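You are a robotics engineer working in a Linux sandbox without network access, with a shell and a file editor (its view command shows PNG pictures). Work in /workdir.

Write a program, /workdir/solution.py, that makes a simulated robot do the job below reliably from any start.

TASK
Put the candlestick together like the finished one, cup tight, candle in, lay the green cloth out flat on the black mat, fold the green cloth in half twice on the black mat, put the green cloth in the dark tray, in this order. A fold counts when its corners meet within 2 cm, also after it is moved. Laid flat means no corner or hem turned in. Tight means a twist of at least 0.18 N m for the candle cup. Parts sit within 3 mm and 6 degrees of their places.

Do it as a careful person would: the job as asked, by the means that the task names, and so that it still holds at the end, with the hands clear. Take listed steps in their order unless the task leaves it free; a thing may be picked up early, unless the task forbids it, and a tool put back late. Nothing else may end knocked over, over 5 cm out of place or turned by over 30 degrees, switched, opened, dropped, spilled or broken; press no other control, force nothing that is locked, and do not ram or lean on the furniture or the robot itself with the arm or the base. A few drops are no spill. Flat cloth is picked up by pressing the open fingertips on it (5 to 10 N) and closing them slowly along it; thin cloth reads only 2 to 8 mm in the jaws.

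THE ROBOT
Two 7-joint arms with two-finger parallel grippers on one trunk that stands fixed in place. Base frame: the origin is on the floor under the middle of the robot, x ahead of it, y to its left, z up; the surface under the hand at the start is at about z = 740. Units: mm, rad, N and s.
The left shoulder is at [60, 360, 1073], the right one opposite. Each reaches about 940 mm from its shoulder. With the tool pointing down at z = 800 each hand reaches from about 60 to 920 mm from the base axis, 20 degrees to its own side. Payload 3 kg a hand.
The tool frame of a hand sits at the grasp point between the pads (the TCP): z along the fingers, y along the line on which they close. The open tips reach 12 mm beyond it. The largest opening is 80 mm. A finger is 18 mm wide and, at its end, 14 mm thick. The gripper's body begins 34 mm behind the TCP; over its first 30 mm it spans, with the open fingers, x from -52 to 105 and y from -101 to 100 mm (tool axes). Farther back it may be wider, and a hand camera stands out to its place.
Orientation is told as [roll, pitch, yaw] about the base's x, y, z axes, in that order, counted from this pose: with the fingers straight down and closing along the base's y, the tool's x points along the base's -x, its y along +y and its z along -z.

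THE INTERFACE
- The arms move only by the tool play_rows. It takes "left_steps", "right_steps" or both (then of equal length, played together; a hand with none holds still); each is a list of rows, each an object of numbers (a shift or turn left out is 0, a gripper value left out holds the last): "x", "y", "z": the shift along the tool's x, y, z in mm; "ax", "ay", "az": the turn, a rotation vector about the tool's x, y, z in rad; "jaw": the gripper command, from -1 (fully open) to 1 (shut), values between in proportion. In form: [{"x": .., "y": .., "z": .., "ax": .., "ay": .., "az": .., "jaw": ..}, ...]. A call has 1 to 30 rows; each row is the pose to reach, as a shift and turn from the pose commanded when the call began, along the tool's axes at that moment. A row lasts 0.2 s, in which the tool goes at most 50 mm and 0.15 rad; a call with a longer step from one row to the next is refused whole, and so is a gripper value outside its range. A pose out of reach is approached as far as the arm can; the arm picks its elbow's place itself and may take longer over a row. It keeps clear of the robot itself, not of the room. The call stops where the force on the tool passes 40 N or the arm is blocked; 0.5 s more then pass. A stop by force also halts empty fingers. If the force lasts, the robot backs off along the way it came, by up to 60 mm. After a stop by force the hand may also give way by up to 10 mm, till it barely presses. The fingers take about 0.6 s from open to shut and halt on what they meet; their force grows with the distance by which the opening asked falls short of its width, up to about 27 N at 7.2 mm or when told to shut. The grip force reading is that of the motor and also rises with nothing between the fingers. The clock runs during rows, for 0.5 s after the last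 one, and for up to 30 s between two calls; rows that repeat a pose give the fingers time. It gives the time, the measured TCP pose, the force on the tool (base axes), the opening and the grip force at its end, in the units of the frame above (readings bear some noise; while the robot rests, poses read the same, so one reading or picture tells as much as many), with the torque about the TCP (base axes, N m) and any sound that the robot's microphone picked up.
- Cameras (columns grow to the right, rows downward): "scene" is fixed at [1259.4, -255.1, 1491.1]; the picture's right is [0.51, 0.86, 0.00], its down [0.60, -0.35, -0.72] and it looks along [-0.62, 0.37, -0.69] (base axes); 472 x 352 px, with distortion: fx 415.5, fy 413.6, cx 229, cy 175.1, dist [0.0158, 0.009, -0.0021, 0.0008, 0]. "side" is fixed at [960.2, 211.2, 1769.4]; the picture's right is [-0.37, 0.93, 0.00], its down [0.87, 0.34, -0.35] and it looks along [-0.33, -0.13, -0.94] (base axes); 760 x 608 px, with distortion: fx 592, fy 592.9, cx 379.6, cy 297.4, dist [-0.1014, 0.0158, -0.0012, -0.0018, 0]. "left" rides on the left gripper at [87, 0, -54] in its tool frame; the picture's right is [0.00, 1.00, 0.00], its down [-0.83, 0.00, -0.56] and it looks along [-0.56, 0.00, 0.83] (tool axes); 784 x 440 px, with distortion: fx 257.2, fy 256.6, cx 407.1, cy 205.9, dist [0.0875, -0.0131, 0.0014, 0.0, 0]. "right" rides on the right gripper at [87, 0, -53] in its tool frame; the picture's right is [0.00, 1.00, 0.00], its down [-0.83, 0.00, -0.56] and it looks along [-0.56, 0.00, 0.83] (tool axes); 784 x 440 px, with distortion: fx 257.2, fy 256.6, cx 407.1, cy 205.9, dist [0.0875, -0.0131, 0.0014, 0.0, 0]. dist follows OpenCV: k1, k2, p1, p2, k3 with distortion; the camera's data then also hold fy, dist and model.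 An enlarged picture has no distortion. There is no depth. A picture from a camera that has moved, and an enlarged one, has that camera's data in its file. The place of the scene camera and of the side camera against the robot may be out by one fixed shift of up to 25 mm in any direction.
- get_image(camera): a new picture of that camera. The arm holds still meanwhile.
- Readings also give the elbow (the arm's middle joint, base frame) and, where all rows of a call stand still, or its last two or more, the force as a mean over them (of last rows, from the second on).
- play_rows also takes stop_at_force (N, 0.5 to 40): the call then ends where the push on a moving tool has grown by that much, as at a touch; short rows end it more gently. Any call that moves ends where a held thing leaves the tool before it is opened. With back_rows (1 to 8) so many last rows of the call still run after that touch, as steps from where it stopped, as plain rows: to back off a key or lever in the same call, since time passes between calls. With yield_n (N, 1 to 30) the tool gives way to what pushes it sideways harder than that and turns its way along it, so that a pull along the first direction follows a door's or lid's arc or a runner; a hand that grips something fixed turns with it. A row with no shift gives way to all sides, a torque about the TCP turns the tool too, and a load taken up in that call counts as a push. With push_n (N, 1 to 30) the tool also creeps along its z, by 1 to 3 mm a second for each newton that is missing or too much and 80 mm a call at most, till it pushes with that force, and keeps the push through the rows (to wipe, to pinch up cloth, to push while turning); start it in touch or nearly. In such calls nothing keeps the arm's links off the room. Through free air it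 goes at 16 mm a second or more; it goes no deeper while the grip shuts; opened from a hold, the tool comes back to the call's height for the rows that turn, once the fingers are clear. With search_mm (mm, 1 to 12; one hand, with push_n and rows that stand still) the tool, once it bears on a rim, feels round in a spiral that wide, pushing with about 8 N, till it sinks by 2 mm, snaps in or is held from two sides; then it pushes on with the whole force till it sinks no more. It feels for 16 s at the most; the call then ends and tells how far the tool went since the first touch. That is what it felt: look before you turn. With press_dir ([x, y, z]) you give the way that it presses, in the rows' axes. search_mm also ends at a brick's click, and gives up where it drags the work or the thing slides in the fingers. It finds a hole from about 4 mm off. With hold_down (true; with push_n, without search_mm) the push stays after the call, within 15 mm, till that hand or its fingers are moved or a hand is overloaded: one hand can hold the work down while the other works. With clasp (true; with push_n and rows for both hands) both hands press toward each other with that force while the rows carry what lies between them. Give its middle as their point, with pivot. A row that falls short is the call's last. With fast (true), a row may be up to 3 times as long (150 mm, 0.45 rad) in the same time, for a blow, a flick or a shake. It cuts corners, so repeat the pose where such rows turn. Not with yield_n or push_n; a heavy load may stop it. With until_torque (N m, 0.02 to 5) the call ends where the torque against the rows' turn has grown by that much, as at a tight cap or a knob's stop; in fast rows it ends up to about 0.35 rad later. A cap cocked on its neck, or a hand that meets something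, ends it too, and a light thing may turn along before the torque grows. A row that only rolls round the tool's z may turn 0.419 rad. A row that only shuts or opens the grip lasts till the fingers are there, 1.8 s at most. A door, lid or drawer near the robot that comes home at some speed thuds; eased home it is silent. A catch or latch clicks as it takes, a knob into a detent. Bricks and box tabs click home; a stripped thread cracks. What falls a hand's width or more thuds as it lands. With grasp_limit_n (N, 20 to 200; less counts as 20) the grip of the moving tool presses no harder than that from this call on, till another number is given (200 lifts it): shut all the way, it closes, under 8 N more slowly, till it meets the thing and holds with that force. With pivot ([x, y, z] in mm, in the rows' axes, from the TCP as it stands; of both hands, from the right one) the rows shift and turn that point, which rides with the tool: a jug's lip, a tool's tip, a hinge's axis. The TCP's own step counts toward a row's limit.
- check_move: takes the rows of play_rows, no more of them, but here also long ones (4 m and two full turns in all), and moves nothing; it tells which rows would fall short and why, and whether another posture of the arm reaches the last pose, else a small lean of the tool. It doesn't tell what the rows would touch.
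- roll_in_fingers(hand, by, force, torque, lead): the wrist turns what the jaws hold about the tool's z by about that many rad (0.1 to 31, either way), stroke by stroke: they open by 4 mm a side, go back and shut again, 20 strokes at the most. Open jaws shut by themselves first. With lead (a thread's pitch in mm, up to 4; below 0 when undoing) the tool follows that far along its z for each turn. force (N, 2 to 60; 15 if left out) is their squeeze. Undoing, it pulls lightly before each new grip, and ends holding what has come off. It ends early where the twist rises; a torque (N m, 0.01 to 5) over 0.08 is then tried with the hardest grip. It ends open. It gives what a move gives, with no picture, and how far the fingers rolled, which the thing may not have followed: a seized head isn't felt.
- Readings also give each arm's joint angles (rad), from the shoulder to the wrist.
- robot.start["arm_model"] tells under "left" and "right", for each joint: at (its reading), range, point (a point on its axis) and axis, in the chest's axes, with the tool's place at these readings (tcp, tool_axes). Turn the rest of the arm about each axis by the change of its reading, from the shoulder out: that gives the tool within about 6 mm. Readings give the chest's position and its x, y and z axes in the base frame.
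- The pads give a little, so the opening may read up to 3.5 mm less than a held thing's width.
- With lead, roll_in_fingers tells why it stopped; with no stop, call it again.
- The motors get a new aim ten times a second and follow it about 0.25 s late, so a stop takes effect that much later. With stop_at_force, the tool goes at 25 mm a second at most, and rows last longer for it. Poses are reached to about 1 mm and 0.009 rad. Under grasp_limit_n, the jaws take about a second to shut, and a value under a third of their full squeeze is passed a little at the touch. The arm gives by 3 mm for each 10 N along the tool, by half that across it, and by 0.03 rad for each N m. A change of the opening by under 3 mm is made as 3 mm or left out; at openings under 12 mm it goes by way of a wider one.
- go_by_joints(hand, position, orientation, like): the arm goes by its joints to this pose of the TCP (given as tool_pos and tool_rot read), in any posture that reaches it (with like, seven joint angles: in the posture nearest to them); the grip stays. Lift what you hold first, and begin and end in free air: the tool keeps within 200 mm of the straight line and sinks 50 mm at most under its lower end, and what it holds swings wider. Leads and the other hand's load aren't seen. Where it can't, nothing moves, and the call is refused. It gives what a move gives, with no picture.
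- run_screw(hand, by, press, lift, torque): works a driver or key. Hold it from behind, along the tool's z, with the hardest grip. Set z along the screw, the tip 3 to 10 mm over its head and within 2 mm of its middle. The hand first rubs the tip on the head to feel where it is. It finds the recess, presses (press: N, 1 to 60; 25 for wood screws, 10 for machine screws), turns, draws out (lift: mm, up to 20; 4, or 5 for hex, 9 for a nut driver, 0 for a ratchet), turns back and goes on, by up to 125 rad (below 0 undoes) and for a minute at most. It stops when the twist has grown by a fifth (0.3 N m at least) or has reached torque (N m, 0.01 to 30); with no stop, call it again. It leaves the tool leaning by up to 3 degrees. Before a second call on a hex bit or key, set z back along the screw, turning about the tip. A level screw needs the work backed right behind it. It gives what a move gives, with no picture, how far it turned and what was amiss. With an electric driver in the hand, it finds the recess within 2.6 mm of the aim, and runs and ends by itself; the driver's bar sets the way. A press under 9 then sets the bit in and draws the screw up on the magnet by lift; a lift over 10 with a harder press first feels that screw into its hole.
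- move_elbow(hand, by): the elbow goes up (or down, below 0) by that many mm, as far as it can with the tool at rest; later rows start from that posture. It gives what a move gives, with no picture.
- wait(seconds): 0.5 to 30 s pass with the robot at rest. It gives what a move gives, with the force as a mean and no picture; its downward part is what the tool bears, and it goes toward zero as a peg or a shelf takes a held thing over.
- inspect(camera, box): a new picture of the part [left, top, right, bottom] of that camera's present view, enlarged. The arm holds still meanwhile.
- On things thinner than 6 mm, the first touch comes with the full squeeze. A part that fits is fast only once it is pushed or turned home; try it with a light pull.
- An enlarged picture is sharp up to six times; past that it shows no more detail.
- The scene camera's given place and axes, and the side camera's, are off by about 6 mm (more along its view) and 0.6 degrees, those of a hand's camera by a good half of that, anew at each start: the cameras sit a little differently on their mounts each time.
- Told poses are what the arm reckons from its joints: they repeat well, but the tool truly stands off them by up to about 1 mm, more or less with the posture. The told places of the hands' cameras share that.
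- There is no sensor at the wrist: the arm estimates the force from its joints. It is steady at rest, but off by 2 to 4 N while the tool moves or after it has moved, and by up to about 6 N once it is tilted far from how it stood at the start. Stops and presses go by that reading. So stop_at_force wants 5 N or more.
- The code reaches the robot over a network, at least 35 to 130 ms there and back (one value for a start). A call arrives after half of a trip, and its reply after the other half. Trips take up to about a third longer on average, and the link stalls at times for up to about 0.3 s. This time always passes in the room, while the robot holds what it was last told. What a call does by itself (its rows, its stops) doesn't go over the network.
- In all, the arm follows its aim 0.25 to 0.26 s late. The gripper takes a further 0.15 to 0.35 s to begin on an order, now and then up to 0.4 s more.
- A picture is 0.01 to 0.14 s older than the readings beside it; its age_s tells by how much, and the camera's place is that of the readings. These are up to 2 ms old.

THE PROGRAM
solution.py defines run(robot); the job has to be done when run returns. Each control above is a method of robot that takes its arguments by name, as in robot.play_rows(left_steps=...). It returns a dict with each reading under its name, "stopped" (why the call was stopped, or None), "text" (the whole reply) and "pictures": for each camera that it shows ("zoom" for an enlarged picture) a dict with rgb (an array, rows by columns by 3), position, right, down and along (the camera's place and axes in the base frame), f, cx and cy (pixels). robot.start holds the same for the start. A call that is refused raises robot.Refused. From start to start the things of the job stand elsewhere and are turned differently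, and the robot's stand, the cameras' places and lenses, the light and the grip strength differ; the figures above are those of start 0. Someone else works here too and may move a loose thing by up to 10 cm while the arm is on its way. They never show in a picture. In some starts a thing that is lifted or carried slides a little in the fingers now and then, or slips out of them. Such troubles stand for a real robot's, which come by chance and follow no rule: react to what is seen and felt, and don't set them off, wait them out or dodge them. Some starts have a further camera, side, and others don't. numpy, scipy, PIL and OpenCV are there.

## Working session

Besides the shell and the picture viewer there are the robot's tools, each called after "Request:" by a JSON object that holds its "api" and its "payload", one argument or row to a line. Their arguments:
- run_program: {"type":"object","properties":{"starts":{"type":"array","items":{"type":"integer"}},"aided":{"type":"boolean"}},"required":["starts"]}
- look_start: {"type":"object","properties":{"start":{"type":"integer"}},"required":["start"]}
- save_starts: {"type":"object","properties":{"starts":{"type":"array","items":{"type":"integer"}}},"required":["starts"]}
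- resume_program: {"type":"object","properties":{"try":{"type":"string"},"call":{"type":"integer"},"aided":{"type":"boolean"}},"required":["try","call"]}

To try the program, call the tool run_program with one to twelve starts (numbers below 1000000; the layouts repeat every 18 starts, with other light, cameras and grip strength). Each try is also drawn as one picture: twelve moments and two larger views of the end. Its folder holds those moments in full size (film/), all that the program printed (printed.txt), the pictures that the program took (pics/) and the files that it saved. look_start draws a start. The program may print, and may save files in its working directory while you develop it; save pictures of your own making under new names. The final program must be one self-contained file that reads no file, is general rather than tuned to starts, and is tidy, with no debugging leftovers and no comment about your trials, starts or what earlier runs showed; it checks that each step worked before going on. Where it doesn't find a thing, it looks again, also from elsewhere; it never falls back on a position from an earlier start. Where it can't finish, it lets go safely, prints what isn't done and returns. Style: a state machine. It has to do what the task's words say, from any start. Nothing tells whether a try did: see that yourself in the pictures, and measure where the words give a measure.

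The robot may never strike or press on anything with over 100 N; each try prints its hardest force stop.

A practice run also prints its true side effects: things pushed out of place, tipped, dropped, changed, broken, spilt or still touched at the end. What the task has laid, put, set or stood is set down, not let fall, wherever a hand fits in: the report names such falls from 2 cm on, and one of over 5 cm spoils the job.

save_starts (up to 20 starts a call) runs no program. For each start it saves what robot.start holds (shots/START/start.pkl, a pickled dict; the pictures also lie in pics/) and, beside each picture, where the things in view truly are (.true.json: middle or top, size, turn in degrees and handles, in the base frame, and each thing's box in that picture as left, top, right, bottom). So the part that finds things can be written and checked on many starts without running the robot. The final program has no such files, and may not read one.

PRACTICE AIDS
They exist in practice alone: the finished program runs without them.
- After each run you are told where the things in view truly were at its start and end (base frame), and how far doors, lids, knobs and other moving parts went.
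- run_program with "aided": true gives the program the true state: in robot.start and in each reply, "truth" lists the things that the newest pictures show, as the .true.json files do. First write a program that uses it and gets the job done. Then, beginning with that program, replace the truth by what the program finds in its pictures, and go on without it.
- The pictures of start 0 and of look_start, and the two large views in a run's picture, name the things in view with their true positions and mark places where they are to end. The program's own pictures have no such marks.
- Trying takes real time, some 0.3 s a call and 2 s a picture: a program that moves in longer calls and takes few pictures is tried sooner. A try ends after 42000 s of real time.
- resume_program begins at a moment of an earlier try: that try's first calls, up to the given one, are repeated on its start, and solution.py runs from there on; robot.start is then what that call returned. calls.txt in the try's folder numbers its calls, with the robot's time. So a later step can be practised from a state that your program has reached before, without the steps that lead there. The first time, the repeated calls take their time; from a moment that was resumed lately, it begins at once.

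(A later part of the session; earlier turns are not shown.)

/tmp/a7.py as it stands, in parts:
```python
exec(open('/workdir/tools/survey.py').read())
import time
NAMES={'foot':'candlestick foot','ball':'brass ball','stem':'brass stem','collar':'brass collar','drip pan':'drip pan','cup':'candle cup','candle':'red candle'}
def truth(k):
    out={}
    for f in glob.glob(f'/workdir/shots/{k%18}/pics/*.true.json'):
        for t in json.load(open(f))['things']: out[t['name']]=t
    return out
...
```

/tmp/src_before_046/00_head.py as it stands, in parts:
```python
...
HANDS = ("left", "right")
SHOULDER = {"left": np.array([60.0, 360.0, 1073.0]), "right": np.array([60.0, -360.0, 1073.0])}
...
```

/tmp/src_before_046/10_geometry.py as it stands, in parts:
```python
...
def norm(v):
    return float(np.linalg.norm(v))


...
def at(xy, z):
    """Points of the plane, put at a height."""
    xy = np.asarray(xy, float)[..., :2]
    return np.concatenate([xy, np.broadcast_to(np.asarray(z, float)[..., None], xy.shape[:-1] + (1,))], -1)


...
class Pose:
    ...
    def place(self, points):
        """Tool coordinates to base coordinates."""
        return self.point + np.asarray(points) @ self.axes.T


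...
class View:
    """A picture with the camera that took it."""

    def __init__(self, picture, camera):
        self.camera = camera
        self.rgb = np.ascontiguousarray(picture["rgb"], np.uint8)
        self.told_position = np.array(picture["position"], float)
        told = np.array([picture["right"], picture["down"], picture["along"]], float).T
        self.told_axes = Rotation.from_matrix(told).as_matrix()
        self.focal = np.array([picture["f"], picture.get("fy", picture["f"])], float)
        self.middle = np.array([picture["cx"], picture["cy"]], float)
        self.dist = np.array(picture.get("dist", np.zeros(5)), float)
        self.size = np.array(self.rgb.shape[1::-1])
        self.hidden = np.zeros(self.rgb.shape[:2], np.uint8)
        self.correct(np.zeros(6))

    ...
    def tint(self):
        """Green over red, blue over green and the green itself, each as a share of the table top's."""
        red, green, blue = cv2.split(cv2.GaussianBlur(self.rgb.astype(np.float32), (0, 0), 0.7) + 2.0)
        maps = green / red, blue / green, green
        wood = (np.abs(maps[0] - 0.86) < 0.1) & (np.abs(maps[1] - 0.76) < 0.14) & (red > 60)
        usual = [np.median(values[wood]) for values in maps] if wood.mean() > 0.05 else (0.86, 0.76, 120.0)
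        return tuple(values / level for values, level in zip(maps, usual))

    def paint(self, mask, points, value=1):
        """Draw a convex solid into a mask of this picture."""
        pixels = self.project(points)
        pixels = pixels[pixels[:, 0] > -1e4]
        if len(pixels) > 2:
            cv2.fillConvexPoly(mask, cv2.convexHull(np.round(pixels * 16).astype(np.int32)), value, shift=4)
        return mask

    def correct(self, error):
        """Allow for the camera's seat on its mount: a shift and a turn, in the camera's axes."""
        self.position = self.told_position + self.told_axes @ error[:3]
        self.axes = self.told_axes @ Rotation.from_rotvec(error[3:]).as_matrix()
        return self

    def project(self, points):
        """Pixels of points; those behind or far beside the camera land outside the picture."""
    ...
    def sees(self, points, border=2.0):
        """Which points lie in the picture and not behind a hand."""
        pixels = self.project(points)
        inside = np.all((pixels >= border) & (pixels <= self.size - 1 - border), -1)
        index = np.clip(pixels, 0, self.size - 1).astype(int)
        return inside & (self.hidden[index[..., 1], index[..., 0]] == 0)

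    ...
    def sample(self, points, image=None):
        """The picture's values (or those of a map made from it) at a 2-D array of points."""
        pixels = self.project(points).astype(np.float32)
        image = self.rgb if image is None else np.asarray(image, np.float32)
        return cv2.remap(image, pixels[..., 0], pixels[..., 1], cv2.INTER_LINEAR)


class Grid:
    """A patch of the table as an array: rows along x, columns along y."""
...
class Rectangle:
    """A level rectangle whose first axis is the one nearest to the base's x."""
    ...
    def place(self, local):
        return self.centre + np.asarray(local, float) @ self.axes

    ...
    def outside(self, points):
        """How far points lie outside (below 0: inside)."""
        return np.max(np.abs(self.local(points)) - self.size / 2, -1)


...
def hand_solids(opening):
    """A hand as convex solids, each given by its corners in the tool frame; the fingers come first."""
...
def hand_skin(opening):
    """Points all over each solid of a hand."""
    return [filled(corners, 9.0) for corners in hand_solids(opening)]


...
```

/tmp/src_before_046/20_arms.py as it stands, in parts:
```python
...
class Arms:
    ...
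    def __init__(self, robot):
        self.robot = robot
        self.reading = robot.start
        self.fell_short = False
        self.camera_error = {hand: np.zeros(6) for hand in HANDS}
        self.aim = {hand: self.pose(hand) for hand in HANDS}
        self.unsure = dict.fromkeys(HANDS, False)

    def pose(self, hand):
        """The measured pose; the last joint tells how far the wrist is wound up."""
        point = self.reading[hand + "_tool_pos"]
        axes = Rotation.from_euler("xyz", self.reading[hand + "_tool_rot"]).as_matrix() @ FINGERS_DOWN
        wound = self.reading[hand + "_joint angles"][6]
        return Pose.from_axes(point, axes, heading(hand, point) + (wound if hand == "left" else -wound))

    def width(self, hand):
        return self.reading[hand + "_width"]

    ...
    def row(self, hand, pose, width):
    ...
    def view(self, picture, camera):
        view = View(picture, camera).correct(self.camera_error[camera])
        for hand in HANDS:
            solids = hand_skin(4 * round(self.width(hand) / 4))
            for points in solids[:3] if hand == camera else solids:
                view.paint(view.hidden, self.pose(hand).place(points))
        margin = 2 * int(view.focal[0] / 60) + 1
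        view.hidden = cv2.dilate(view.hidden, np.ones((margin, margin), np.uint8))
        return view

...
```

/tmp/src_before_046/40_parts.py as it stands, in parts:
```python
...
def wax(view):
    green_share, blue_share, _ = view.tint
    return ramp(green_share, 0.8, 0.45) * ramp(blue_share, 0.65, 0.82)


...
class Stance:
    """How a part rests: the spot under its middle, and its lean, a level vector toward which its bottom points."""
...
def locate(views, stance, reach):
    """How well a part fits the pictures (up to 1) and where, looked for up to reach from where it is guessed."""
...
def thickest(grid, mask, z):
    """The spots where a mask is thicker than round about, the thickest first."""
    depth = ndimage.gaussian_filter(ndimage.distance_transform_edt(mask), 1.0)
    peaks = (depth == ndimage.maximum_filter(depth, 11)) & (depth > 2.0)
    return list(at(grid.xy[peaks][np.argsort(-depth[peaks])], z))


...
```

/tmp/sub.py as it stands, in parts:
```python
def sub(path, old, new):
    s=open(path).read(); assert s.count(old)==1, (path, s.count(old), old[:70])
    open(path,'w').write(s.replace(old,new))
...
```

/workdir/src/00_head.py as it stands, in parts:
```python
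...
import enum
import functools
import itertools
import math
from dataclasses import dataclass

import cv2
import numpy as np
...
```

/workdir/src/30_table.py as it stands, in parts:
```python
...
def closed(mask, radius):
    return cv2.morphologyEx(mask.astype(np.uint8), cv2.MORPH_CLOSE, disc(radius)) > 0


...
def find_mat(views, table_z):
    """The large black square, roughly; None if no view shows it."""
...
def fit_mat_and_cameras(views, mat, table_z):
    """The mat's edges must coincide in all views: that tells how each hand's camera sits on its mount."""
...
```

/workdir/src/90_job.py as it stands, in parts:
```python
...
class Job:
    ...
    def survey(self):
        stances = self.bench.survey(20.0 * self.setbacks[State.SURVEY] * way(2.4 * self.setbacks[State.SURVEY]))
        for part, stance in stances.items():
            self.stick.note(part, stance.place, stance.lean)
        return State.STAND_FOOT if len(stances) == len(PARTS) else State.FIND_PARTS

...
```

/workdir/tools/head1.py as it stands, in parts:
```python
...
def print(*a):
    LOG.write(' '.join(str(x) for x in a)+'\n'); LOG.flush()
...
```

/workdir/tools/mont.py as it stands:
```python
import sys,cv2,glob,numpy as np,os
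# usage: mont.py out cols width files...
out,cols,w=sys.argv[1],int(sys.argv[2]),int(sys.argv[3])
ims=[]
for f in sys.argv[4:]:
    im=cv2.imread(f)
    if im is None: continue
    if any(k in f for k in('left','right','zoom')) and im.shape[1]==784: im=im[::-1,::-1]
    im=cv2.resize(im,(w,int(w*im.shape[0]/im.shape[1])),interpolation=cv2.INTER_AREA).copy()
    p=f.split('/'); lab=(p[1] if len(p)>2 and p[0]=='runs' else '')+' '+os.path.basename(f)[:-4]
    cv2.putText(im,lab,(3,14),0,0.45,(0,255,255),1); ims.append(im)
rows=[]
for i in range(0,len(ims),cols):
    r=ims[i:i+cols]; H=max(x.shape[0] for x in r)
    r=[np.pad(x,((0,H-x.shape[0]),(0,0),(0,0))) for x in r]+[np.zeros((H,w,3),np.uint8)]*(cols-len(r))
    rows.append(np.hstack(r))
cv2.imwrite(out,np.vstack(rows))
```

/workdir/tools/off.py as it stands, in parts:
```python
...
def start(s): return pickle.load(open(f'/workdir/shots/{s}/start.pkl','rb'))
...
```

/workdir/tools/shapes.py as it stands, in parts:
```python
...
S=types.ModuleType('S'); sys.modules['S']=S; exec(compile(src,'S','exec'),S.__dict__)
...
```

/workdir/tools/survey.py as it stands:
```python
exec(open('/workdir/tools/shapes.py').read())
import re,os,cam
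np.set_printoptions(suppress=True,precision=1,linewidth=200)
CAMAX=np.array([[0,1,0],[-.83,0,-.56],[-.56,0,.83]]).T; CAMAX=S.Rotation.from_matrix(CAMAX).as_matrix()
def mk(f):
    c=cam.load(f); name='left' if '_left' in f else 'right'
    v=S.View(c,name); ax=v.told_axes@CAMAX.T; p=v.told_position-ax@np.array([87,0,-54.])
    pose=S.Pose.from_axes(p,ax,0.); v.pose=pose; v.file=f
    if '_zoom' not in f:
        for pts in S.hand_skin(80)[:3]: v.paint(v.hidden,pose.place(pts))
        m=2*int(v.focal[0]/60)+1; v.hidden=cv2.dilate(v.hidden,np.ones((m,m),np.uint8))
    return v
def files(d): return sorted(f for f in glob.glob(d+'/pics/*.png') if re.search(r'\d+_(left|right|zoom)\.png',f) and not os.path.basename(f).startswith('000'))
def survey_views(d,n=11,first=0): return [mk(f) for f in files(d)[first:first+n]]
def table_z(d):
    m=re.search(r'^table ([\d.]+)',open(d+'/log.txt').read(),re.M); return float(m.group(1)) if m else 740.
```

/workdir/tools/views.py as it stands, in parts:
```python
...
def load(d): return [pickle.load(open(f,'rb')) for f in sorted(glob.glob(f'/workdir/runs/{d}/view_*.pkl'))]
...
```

```bash
cd /workdir; cat > /tmp/a10.py <<'E'
exec(open('/tmp/a7.py').read().split('lat=')[0])
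from scipy import ndimage
ims=[]
for d in sorted(glob.glob('/workdir/runs/021_start*'))+sorted(glob.glob('/workdir/runs/046_start*')):
    k=int(d.split('start')[1]); views=survey_views(d); tz=table_z(d)
    mat=S.find_mat(views[:2],tz) or S.find_mat(views,tz); mat,err=S.fit_mat_and_cameras(views,mat,tz); T=truth(k); vs=views[4:9]
    grid = S.Grid((500, -750), (1050, 450), 2.0); points = S.at(grid.xy, tz + 9.0)
    shown = np.array([view.sees(points) for view in vs]); near = np.linalg.norm(grid.xy - S.SHOULDER["right"][:2], axis=-1) < 940.0
    line=f'{k} '
    for colour in (S.brass,S.wax):
        votes = np.array([view.sample(points, S.closed(colour(view) > 0.6, 2)) for view in vs]) * shown
        solid = ndimage.binary_fill_holes((votes.sum(0) > np.maximum(0.7 * shown.sum(0), 1.5)) & near)
        spots=np.array(S.thickest(grid,solid,tz)).reshape(-1,3); line+=f' n{len(spots)}:'
        for p in S.PARTS:
            if p.colour is colour:
                c=np.array(T[NAMES[p.name]]['centre'][:2]); dd=np.linalg.norm(spots[:,:2]-c,axis=1); i=dd.argmin() if len(dd) else -1
                line+=f' {p.name[:4]} {i}({dd[i]:.0f})' if len(dd) else ' none'
                if p is S.CANDLE: line+=f' fit {S.locate(vs,S.Stance(p,[*c,tz]),6.)[0]:.2f}'
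    print(line,flush=True)
E
time python /tmp/a10.py
```

```text
12  n10: foot 0(9) ball 2(0) stem 6(3) coll 4(2) drip 1(2) cup 5(2) n1: cand 0(3) fit 0.75
13  n11: foot 0(11) ball 3(5) stem 6(1) coll 5(1) drip 1(1) cup 4(1) n1: cand 0(4) fit 0.62
14  n11: foot 0(5) ball 2(1) stem 6(1) coll 4(2) drip 1(1) cup 5(1) n1: cand 0(2) fit 0.76
15  n11: foot 0(8) ball 2(1) stem 6(1) coll 3(2) drip 1(0) cup 5(2) n1: cand 0(3) fit 0.71
16  n11: foot 0(4) ball 3(4) stem 6(2) coll 5(1) drip 1(1) cup 4(1) n1: cand 0(4) fit 0.68
17  n12: foot 0(5) ball 2(2) stem 6(1) coll 3(2) drip 1(1) cup 4(2) n1: cand 0(0) fit 0.76
18  n10: foot 0(2) ball 2(1) stem 7(2) coll 4(2) drip 1(1) cup 5(1) n1: cand 0(1) fit 0.79
19  n13: foot 0(4) ball 2(1) stem 6(1) coll 4(1) drip 1(1) cup 5(1) n1: cand 0(3) fit 0.72
20  n12: foot 0(6) ball 2(1) stem 7(1) coll 6(1) drip 1(1) cup 5(4) n1: cand 0(1) fit 0.80
21  n13: foot 0(6) ball 5(1) stem 8(2) coll 6(3) drip 3(2) cup 7(2) n1: cand 0(1) fit 0.74
22  n10: foot 0(8) ball 2(1) stem 5(0) coll 3(1) drip 1(1) cup 4(1) n1: cand 0(1) fit 0.68
23  n10: foot 0(5) ball 3(1) stem 6(1) coll 4(4) drip 1(2) cup 5(2) n1: cand 0(3) fit 0.73
60  n12: foot 0(4) ball 2(1) stem 6(2) coll 4(4) drip 1(1) cup 5(2) n1: cand 0(1) fit 0.70
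61  n11: foot 0(4) ball 2(0) stem 7(1) coll 3(1) drip 1(1) cup 4(0) n1: cand 0(1) fit 0.74
62  n36: foot 1(3) ball 18(1) stem 22(1) coll 20(1) drip 4(1) cup 21(1) n1: cand 0(1) fit 0.64
63  n11: foot 0(5) ball 3(1) stem 7(1) coll 5(0) drip 1(1) cup 4(1) n1: cand 0(2) fit 0.72
64  n17: foot 0(4) ball 3(1) stem 9(1) coll 4(1) drip 1(2) cup 5(2) n1: cand 0(5) fit 0.70
65  n10: foot 0(4) ball 4(2) stem 7(1) coll 5(2) drip 1(1) cup 6(1) n1: cand 0(1) fit 0.72
66  n10: foot 0(4) ball 2(0) stem 6(1) coll 4(1) drip 1(0) cup 5(0) n1: cand 0(1) fit 0.82
67  n11: foot 0(8) ball 2(1) stem 6(1) coll 3(1) drip 1(1) cup 5(1) n1: cand 0(1) fit 0.70
68  n10: foot 0(5) ball 3(1) stem 6(1) coll 4(2) drip 1(1) cup 5(1) n1: cand 0(2) fit 0.73
69  n11: foot 0(5) ball 2(2) stem 6(1) coll 4(0) drip 1(2) cup 5(1) n1: cand 0(1) fit 0.72
70  n15: foot 0(4) ball 3(1) stem 9(1) coll 6(4) drip 1(1) cup 5(1) n0: none fit 0.58
71  n10: foot 0(4) ball 2(1) stem 6(1) coll 4(2) drip 1(1) cup 5(0) n1: cand 0(2) fit 0.77
real	0m27.622s
user	0m40.647s
sys	0m0.946s
```

```bash
cd /workdir; cat > /tmp/a11.py <<'E'
exec(open('/tmp/a7.py').read().split('lat=')[0])
for d in sorted(glob.glob('/workdir/runs/021_start*'))+sorted(glob.glob('/workdir/runs/046_start*')):
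    k=int(d.split('start')[1]); views=survey_views(d); tz=table_z(d); dy=100*(k%18==3)
    g=S.Grid((560,-330+dy),(1000,280+dy),4.); M=S.Rectangle(np.array([760,90.+dy]),np.array([360.,360]),0); P=S.at(g.xy,tz); line=f'{k}'
    for cam_ in S.HANDS:
        T=[];U=[];K=[]
        for v in views:
            if v.camera!=cam_: continue
            red,green,blue=cv2.split(cv2.GaussianBlur(v.rgb.astype(np.float32),(0,0),0.7)+2.); maps=green/red,blue/green,green
            wood=(np.abs(maps[0]-0.86)<0.1)&(np.abs(maps[1]-0.76)<0.14)&(red>60); U.append([np.median(m[wood]) for m in maps]+[wood.mean()])
            sel=v.sees(P)&(M.outside(g.xy)>8); T.append([np.median(v.sample(P,m)[sel]) for m in maps])
            sel=v.sees(P)&(M.outside(g.xy)<-8)&(M.outside(g.xy)>-50); K.append([np.median(v.sample(P,m)[sel]) for m in maps])
        T=np.array(T);U=np.array(U); line+=f' | {cam_[0]} true {np.median(T,0).round(2).tolist()} spread {np.ptp(T,axis=0)[:2].round(2).tolist()} err {np.abs(U[:,:2]-T[:,:2]).max(0).round(2).tolist()} mat {np.nanmedian(K,0).round(2).tolist()}'
    print(line,flush=True)
E
python /tmp/a11.py 2>/dev/null | sed -E 's/([0-9]\.[0-9]{2})[0-9]+/\1/g'; python tools/mont.py view/a.png 2 780 runs/046_start62/pics/008_left.png runs/046_start62/pics/011_left.png runs/046_start62/pics/023_right.png runs/046_start62/pics/033_right.png
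```

```text
12 | l true [0.85, 0.75, 112.80] spread [0.00, 0.02] err [0.02, 0.03] mat [1.01, 1.10, 46.93] | r true [0.87, 0.77, 119.95] spread [0.05, 0.10] err [0.04, 0.07] mat [1.01, 1.08, 50.75]
13 | l true [0.87, 0.75, 113.26] spread [0.00, 0.01] err [0.02, 0.03] mat [1.04, 1.07, 45.59] | r true [0.85, 0.75, 140.83] spread [0.05, 0.12] err [0.05, 0.05] mat [0.97, 1.00, 62.97]
14 | l true [0.87, 0.76, 109.19] spread [0.00, 0.01] err [0.02, 0.03] mat [1.03, 1.11, 43.84] | r true [0.87, 0.79, 130.83] spread [0.05, 0.10] err [0.04, 0.08] mat [1.02, 1.09, 53.33]
15 | l true [0.83, 0.73, 109.38] spread [0.00, 0.01] err [0.02, 0.04] mat [0.99, 1.04, 40.22] | r true [0.93, 0.82, 142.55] spread [0.07, 0.11] err [0.1, 0.13] mat [1.08, 1.12, 63.11]
16 | l true [0.85, 0.75, 106.77] spread [0.00, 0.01] err [0.02, 0.03] mat [1.00, 1.05, 43.09] | r true [0.88, 0.77, 128.92] spread [0.05, 0.10] err [0.05, 0.08] mat [1.03, 1.05, 56.68]
17 | l true [0.88, 0.77, 135.30] spread [0.00, 0.01] err [0.02, 0.02] mat [1.05, 1.08, 54.59] | r true [0.85, 0.76, 139.78] spread [0.05, 0.10] err [0.05, 0.08] mat [0.99, 1.04, 59.72]
18 | l true [0.82, 0.73, 116.87] spread [0.00, 0.01] err [0.02, 0.04] mat [0.99, 1.02, 44.86] | r true [0.87, 0.75, 130.38] spread [0.05, 0.10] err [0.04, 0.07] mat [1.00, 1.03, 53.81]
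19 | l true [0.83, 0.75, 120.31] spread [0.00, 0.01] err [0.01, 0.02] mat [1.0, 1.09, 48.79] | r true [0.85, 0.79, 136.11] spread [0.05, 0.12] err [0.06, 0.1] mat [0.97, 1.05, 57.04]
20 | l true [0.85, 0.73, 110.52] spread [0.00, 0.01] err [0.02, 0.04] mat [1.0, 1.02, 40.95] | r true [0.92, 0.77, 135.91] spread [0.05, 0.10] err [0.06, 0.09] mat [1.08, 1.07, 56.25]
21 | l true [0.85, 0.74, 94.54] spread [0.00, 0.01] err [0.01, 0.03] mat [1.00, 1.05, 35.86] | r true [0.80, 0.75, 122.91] spread [0.05, 0.10] err [0.04, 0.07] mat [0.92, 1.04, 50.77]
22 | l true [0.85, 0.74, 104.04] spread [0.00, 0.01] err [0.02, 0.03] mat [1.00, 1.07, 42.04] | r true [0.87, 0.79, 152.91] spread [0.07, 0.14] err [0.08, 0.13] mat [1.0, 1.07, 67.83]
23 | l true [0.86, 0.73, 106.01] spread [0.00, 0.01] err [0.02, 0.04] mat [1.02, 1.03, 42.24] | r true [0.83, 0.74, 131.16] spread [0.05, 0.10] err [0.04, 0.05] mat [0.98, 1.01, 55.27]
60 | l true [0.82, 0.73, 117.08] spread [0.00, 0.01] err [0.02, 0.03] mat [0.98, 1.02, 46.00] | r true [0.88, 0.76, 150.35] spread [0.05, 0.10] err [0.06, 0.08] mat [1.0, 1.01, 62.43]
61 | l true [0.85, 0.74, 118.52] spread [0.00, 0.01] err [0.02, 0.04] mat [1.0, 1.04, 47.06] | r true [0.83, 0.75, 126.0] spread [0.03, 0.09] err [0.04, 0.06] mat [0.97, 1.04, 54.09]
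62 | l true [0.85, 0.70, 120.15] spread [0.01, 0.02] err [0.02, 0.03] mat [0.99, 0.99, 48.50] | r true [0.98, 0.81, 138.05] spread [0.05, 0.10] err [0.18, 0.13] mat [1.14, 1.10, 56.90]
63 | l true [0.81, 0.75, 114.48] spread [0.01, 0.02] err [0.02, 0.03] mat [0.95, 1.07, 42.00] | r true [0.87, 0.76, 118.80] spread [0.05, 0.10] err [0.05, 0.09] mat [1.00, 1.07, 46.86]
64 | l true [0.83, 0.73, 124.12] spread [0.00, 0.01] err [0.02, 0.04] mat [0.99, 1.03, 47.09] | r true [0.82, 0.74, 97.87] spread [0.05, 0.10] err [0.05, 0.06] mat [0.97, 1.03, 40.36]
65 | l true [0.83, 0.74, 104.69] spread [0.00, 0.01] err [0.02, 0.03] mat [0.99, 1.04, 39.99] | r true [0.81, 0.75, 116.30] spread [0.05, 0.09] err [0.03, 0.05] mat [0.93, 1.02, 45.79]
66 | l true [0.89, 0.81, 124.62] spread [0.00, 0.02] err [0.01, 0.02] mat [1.09, 1.17, 45.31] | r true [0.87, 0.81, 130.83] spread [0.03, 0.09] err [0.04, 0.07] mat [1.03, 1.12, 54.65]
67 | l true [0.82, 0.74, 113.62] spread [0.00, 0.01] err [0.02, 0.03] mat [0.97, 1.04, 46.18] | r true [0.89, 0.79, 139.58] spread [0.07, 0.12] err [0.08, 0.11] mat [1.03, 1.07, 62.02]
68 | l true [0.85, 0.74, 109.59] spread [0.0, 0.01] err [0.02, 0.04] mat [1.00, 1.04, 40.61] | r true [0.83, 0.75, 118.06] spread [0.05, 0.10] err [0.04, 0.06] mat [0.98, 1.03, 48.88]
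69 | l true [0.83, 0.70, 117.51] spread [0.00, 0.02] err [0.02, 0.04] mat [0.99, 1.00, 42.72] | r true [0.86, 0.75, 131.52] spread [0.03, 0.10] err [0.04, 0.06] mat [1.0, 1.03, 53.36]
70 | l true [0.85, 0.73, 118.88] spread [0.01, 0.01] err [0.02, 0.03] mat [1.0, 1.03, 43.36] | r true [0.77, 0.72, 130.72] spread [0.05, 0.12] err [0.03, 0.06] mat [0.88, 0.95, 58.95]
71 | l true [0.80, 0.72, 115.80] spread [0.00, 0.01] err [0.02, 0.04] mat [0.93, 1.01, 45.68] | r true [0.83, 0.75, 130.94] spread [0.05, 0.10] err [0.05, 0.07] mat [0.98, 1.03, 52.11]
```

View /workdir/view/a.png

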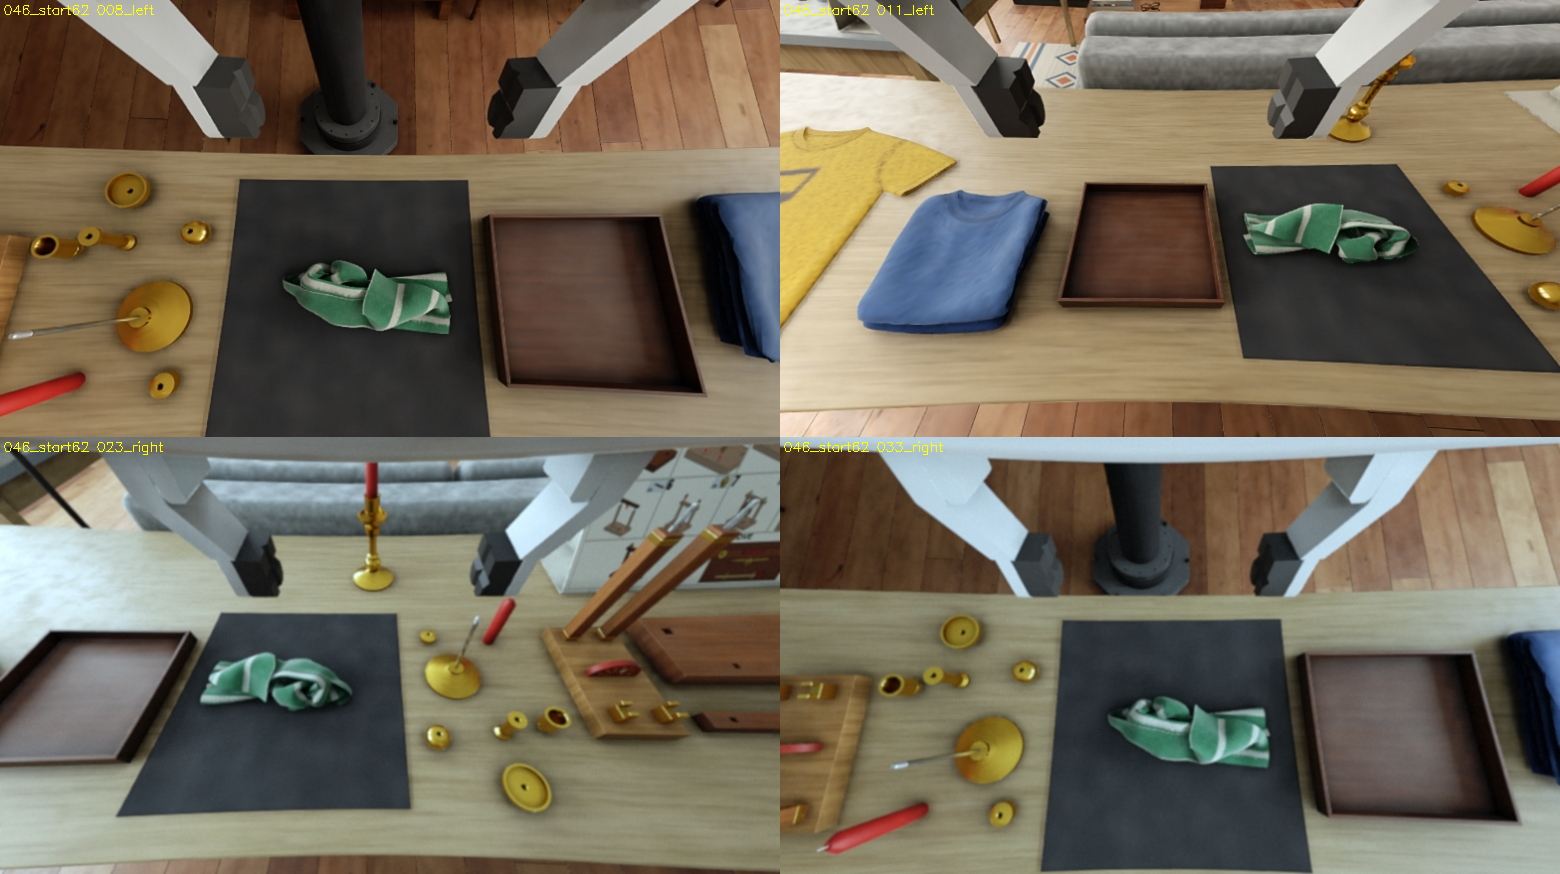

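```bash
cd /workdir; cat > /tmp/a12.py <<'E'
exec(open('/tmp/a7.py').read().split('lat=')[0])
R=[]
for d in sorted(glob.glob('/workdir/runs/021_start*'))+sorted(glob.glob('/workdir/runs/046_start*')):
    k=int(d.split('start')[1]); views=survey_views(d); tz=table_z(d); dy=100*(k%18==3)
    g=S.Grid((560,-330+dy),(1000,280+dy),4.); M=S.Rectangle(np.array([760,90.+dy]),np.array([360.,360]),0); P=S.at(g.xy,tz); line=f'{k}'
    for cam_ in S.HANDS:
        v=mk(f'{d}/pics/000_{cam_}.png'); m=np.zeros(v.hidden.shape,np.uint8)
        for pts in S.hand_skin(80)[:2]: v.paint(m,v.pose.place(pts))
        px=v.rgb[cv2.erode(m,np.ones((9,9)))>0].astype(float)+2; px=px[(px[:,1]>90)&(px.max(1)<250)]
        f=np.median(px[:,1]/px[:,0]),np.median(px[:,2]/px[:,1])
        K=[]
        for v in views:
            if v.camera!=cam_: continue
            red,green,blue=cv2.split(cv2.GaussianBlur(v.rgb.astype(np.float32),(0,0),0.7)+2.); maps=green/red,blue/green,green
            sel=v.sees(P)&(M.outside(g.xy)>8); K.append([np.median(v.sample(P,m)[sel]) for m in maps])
        K=np.nanmedian(K,0); R.append([cam_=='left',*f,*K[:2],len(px)]); line+=f' | {cam_[0]} fing {f[0]:.2f} {f[1]:.2f} n{len(px)} wood/f {K[0]/f[0]:.3f} {K[1]/f[1]:.3f}'
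    print(line,flush=True)
R=np.array(R)
for l in (1,0):
    r=R[R[:,0]==l]; print(r[:,3:5].mean(0).round(3).tolist(),r[:,3:5].std(0).round(3).tolist(),(r[:,3:5]/r[:,1:3]).mean(0).round(3).tolist(),(r[:,3:5]/r[:,1:3]).std(0).round(3).tolist())
E
python /tmp/a12.py 2>/dev/null
```

```text
12 | l fing 0.98 1.01 n22056 wood/f 0.869 0.757 | r fing 0.98 0.99 n25783 wood/f 0.882 0.787
13 | l fing 1.01 1.00 n22626 wood/f 0.869 0.762 | r fing 0.94 0.94 n25275 wood/f 0.905 0.810
14 | l fing 1.00 1.01 n25817 wood/f 0.872 0.764 | r fing 1.00 1.00 n25705 wood/f 0.872 0.789
15 | l fing 0.97 0.98 n26893 wood/f 0.860 0.744 | r fing 1.04 1.02 n24383 wood/f 0.897 0.811
16 | l fing 0.98 0.98 n25771 wood/f 0.867 0.760 | r fing 1.01 0.98 n26740 wood/f 0.878 0.789
17 | l fing 1.01 1.00 n23956 wood/f 0.877 0.775 | r fing 0.95 0.97 n26198 wood/f 0.893 0.799
18 | l fing 0.95 0.96 n22297 wood/f 0.873 0.756 | r fing 0.98 0.96 n24424 wood/f 0.884 0.789
19 | l fing 0.96 0.99 n24959 wood/f 0.876 0.771 | r fing 0.95 0.98 n20436 wood/f 0.892 0.802
20 | l fing 0.96 0.96 n24811 wood/f 0.881 0.758 | r fing 1.03 0.98 n27070 wood/f 0.890 0.798
21 | l fing 0.99 1.00 n19236 wood/f 0.857 0.736 | r fing 0.91 0.97 n26183 wood/f 0.878 0.783
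22 | l fing 0.99 0.99 n25219 wood/f 0.858 0.752 | r fing 0.96 0.98 n25606 wood/f 0.910 0.812
23 | l fing 1.00 0.98 n26366 wood/f 0.863 0.742 | r fing 0.96 0.96 n26105 wood/f 0.871 0.773
60 | l fing 0.95 0.96 n25974 wood/f 0.876 0.760 | r fing 0.97 0.94 n24453 wood/f 0.914 0.823
61 | l fing 0.97 0.98 n25990 wood/f 0.870 0.751 | r fing 0.95 0.98 n24537 wood/f 0.877 0.779
62 | l fing 0.97 0.95 n23139 wood/f 0.869 0.756 | r fing 1.10 1.02 n28496 wood/f 0.887 0.794
63 | l fing 0.94 0.99 n24800 wood/f 0.874 0.758 | r fing 0.98 0.99 n26257 wood/f 0.882 0.777
64 | l fing 0.97 0.97 n26625 wood/f 0.866 0.749 | r fing 0.96 0.98 n12318 wood/f 0.867 0.762
65 | l fing 0.96 0.97 n25995 wood/f 0.875 0.761 | r fing 0.92 0.95 n23502 wood/f 0.884 0.792
66 | l fing 1.03 1.06 n27898 wood/f 0.876 0.776 | r fing 1.00 1.02 n25087 wood/f 0.883 0.795
67 | l fing 0.95 0.96 n25069 wood/f 0.874 0.767 | r fing 1.01 0.99 n21669 wood/f 0.899 0.801
68 | l fing 0.98 0.98 n24000 wood/f 0.868 0.748 | r fing 0.95 0.96 n23672 wood/f 0.878 0.778
69 | l fing 0.97 0.96 n23634 wood/f 0.860 0.739 | r fing 0.97 0.97 n25867 wood/f 0.883 0.781
70 | l fing 0.98 0.98 n24554 wood/f 0.860 0.745 | r fing 0.86 0.90 n23846 wood/f 0.905 0.804
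71 | l fing 0.91 0.94 n25879 wood/f 0.878 0.766 | r fing 0.95 0.95 n25465 wood/f 0.892 0.793
[0.848, 0.744] [0.021, 0.023] [0.87, 0.756] [0.007, 0.011]
[0.864, 0.772] [0.041, 0.024] [0.888, 0.792] [0.012, 0.014]
```

```bash
cd /workdir; python - <<'E'
exec(open('/workdir/tools/sub.py').read())
sub('src/10_geometry.py','''    def __init__(self, picture, camera):
        self.camera = camera
        self.rgb = np.ascontiguousarray(picture["rgb"], np.uint8)
''','''    def __init__(self, picture, camera, gains=1.0):
        self.camera = camera
        self.rgb = np.ascontiguousarray(np.minimum(np.round(picture["rgb"] * np.float32(gains)), 255), np.uint8)
''')
sub('src/10_geometry.py','''        wood = (np.abs(maps[0] - 0.86) < 0.1) & (np.abs(maps[1] - 0.76) < 0.14) & (red > 60)
        usual = [np.median(values[wood]) for values in maps] if wood.mean() > 0.05 else (0.86, 0.76, 120.0)
''','''        wood = (np.abs(maps[0] - 0.87) < 0.1) & (np.abs(maps[1] - 0.76) < 0.14) & (red > 60)
        usual = [np.median(values[wood]) for values in maps] if wood.mean() > 0.05 else (0.87, 0.76, 120.0)
''')
sub('src/10_geometry.py','''    def correct(self, error):''','''    def white_balance(self, solids):
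        """The gains that take the camera's colour cast off these white solids."""
        mask = np.zeros_like(self.hidden)
        for points in solids:
            self.paint(mask, points)
        colours = self.rgb[cv2.erode(mask, np.ones((9, 9), np.uint8)) > 0] + 2.0
        lit = colours[(colours[:, 1] > np.percentile(colours[:, 1], 30)) & (colours.max(1) < 250)]
        return np.clip(np.median(lit[:, 1:2] / lit, 0), 0.8, 1.25) if len(lit) > 500 else np.ones(3)

    def correct(self, error):''')
sub('src/20_arms.py','''        self.unsure = dict.fromkeys(HANDS, False)
''','''        self.unsure = dict.fromkeys(HANDS, False)
        self.gains = {}
        for hand in HANDS:
            fingers = [self.pose(hand).place(corners) for corners in hand_solids(self.width(hand))[:2]]
            self.gains[hand] = View(robot.start["pictures"][hand], hand).white_balance(fingers)
''')
sub('src/20_arms.py','view = View(picture, camera).correct(','view = View(picture, camera, self.gains[camera]).correct(')
sub('tools/survey.py',"""    v=S.View(c,name); ax""","""    v=S.View(c,name,gains(os.path.dirname(f),name) if bal else 1.); ax""")
sub('tools/survey.py',"""def mk(f):
    c=cam.load(f); name='left' if '_left' in f else 'right'""","""import functools
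@functools.cache
def gains(d,name):
    v=mk(f'{d}/000_{name}.png',False); return v.white_balance([v.pose.place(c) for c in S.hand_solids(80.)[:2]])
def mk(f,bal=True,name=None):
    c=cam.load(f); name=name or ('left' if '_left' in f else 'right')""")
E
cat > /tmp/a13.py <<'E'
exec(open('/tmp/a7.py').read().split('lat=')[0])
ims=[]
for d in ['046_start70','046_start62','021_start13','046_start64']:
    d='/workdir/runs/'+d; k=int(d.split('start')[1]); views=survey_views(d); tz=table_z(d); print(gains(d+'/pics','right').round(2).tolist(),gains(d+'/pics','left').round(2).tolist())
    mat=S.find_mat(views[:2],tz); mat,err=S.fit_mat_and_cameras(views,mat,tz); T=truth(k); c=np.array([*T['red candle']['centre'][:2],tz+30]); row=[]
    for v in views[4:9]:
        u,w=v.project(c).astype(int); im=np.zeros((120,240,3),np.uint8); pad=lambda a:cv2.copyMakeBorder(a,200,200,200,200,0)[w+140:w+260,u+140:u+260]
        im[:,:120]=pad(v.rgb)[...,::-1]; im[:,120:]=pad((S.wax(v)*255).astype(np.uint8))[...,None]; row.append(im)
    ims.append(np.hstack(row))
cv2.imwrite('/workdir/view/a.png',cv2.resize(np.vstack(ims),None,fx=1.3,fy=1.3))
E
python /tmp/a13.py; python /tmp/a10.py
```

```text
[0.86, 1.0, 1.12] [0.98, 1.0, 1.02]
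[1.11, 1.0, 0.98] [0.97, 1.0, 1.06]
[0.94, 1.0, 1.06] [1.01, 1.0, 1.0]
[0.95, 1.0, 1.04] [0.97, 1.0, 1.03]
12  n11: foot 0(9) ball 2(0) stem 7(3) coll 4(2) drip 1(2) cup 5(0) n1: cand 0(3) fit 0.75
13  n11: foot 0(8) ball 3(5) stem 6(1) coll 4(1) drip 1(1) cup 5(1) n1: cand 0(1) fit 0.62
14  n11: foot 0(5) ball 2(1) stem 6(1) coll 4(2) drip 1(1) cup 5(1) n1: cand 0(2) fit 0.76
15  n11: foot 0(8) ball 2(4) stem 6(1) coll 3(3) drip 1(0) cup 4(2) n1: cand 0(3) fit 0.72
16  n11: foot 0(4) ball 3(1) stem 6(2) coll 5(1) drip 1(1) cup 4(1) n1: cand 0(4) fit 0.68
17  n12: foot 0(5) ball 2(2) stem 6(1) coll 3(2) drip 1(1) cup 4(2) n1: cand 0(0) fit 0.75
18  n11: foot 0(2) ball 2(1) stem 8(2) coll 4(2) drip 1(1) cup 6(1) n1: cand 0(1) fit 0.78
19  n12: foot 0(4) ball 2(1) stem 6(1) coll 4(1) drip 1(1) cup 5(1) n1: cand 0(3) fit 0.72
20  n12: foot 0(6) ball 2(1) stem 7(1) coll 6(1) drip 1(1) cup 5(4) n1: cand 0(1) fit 0.79
21  n12: foot 0(6) ball 3(1) stem 7(2) coll 5(2) drip 2(2) cup 6(2) n1: cand 0(1) fit 0.73
22  n10: foot 0(8) ball 2(1) stem 5(0) coll 3(1) drip 1(1) cup 4(1) n1: cand 0(1) fit 0.69
23  n11: foot 0(7) ball 3(1) stem 6(1) coll 4(4) drip 1(2) cup 5(2) n1: cand 0(12) fit 0.73
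60  n12: foot 0(4) ball 2(1) stem 6(2) coll 4(4) drip 1(1) cup 5(2) n1: cand 0(1) fit 0.70
61  n13: foot 0(4) ball 2(0) stem 7(1) coll 3(1) drip 1(1) cup 4(0) n1: cand 0(1) fit 0.73
62  n11: foot 0(8) ball 3(4) stem 7(2) coll 4(1) drip 1(1) cup 5(1) n1: cand 0(1) fit 0.71
63  n11: foot 0(5) ball 3(1) stem 8(1) coll 5(0) drip 1(1) cup 4(1) n1: cand 0(2) fit 0.72
64  n15: foot 0(4) ball 3(1) stem 10(1) coll 4(1) drip 1(2) cup 5(2) n1: cand 0(5) fit 0.69
65  n12: foot 0(4) ball 2(0) stem 7(1) coll 4(4) drip 1(1) cup 6(2) n1: cand 0(1) fit 0.72
66  n11: foot 0(4) ball 2(0) stem 6(1) coll 4(1) drip 1(0) cup 5(0) n1: cand 0(1) fit 0.82
67  n11: foot 0(4) ball 2(1) stem 6(1) coll 4(1) drip 1(1) cup 5(1) n1: cand 0(1) fit 0.70
68  n10: foot 0(5) ball 3(1) stem 6(1) coll 4(2) drip 1(1) cup 5(1) n1: cand 0(2) fit 0.72
69  n11: foot 0(5) ball 2(2) stem 7(1) coll 4(0) drip 1(2) cup 5(1) n1: cand 0(1) fit 0.72
70  n14: foot 0(4) ball 3(1) stem 6(2) coll 4(4) drip 1(1) cup 5(1) n1: cand 0(3) fit 0.61
71  n11: foot 0(4) ball 2(1) stem 7(1) coll 4(2) drip 1(1) cup 5(0) n1: cand 0(2) fit 0.77
```

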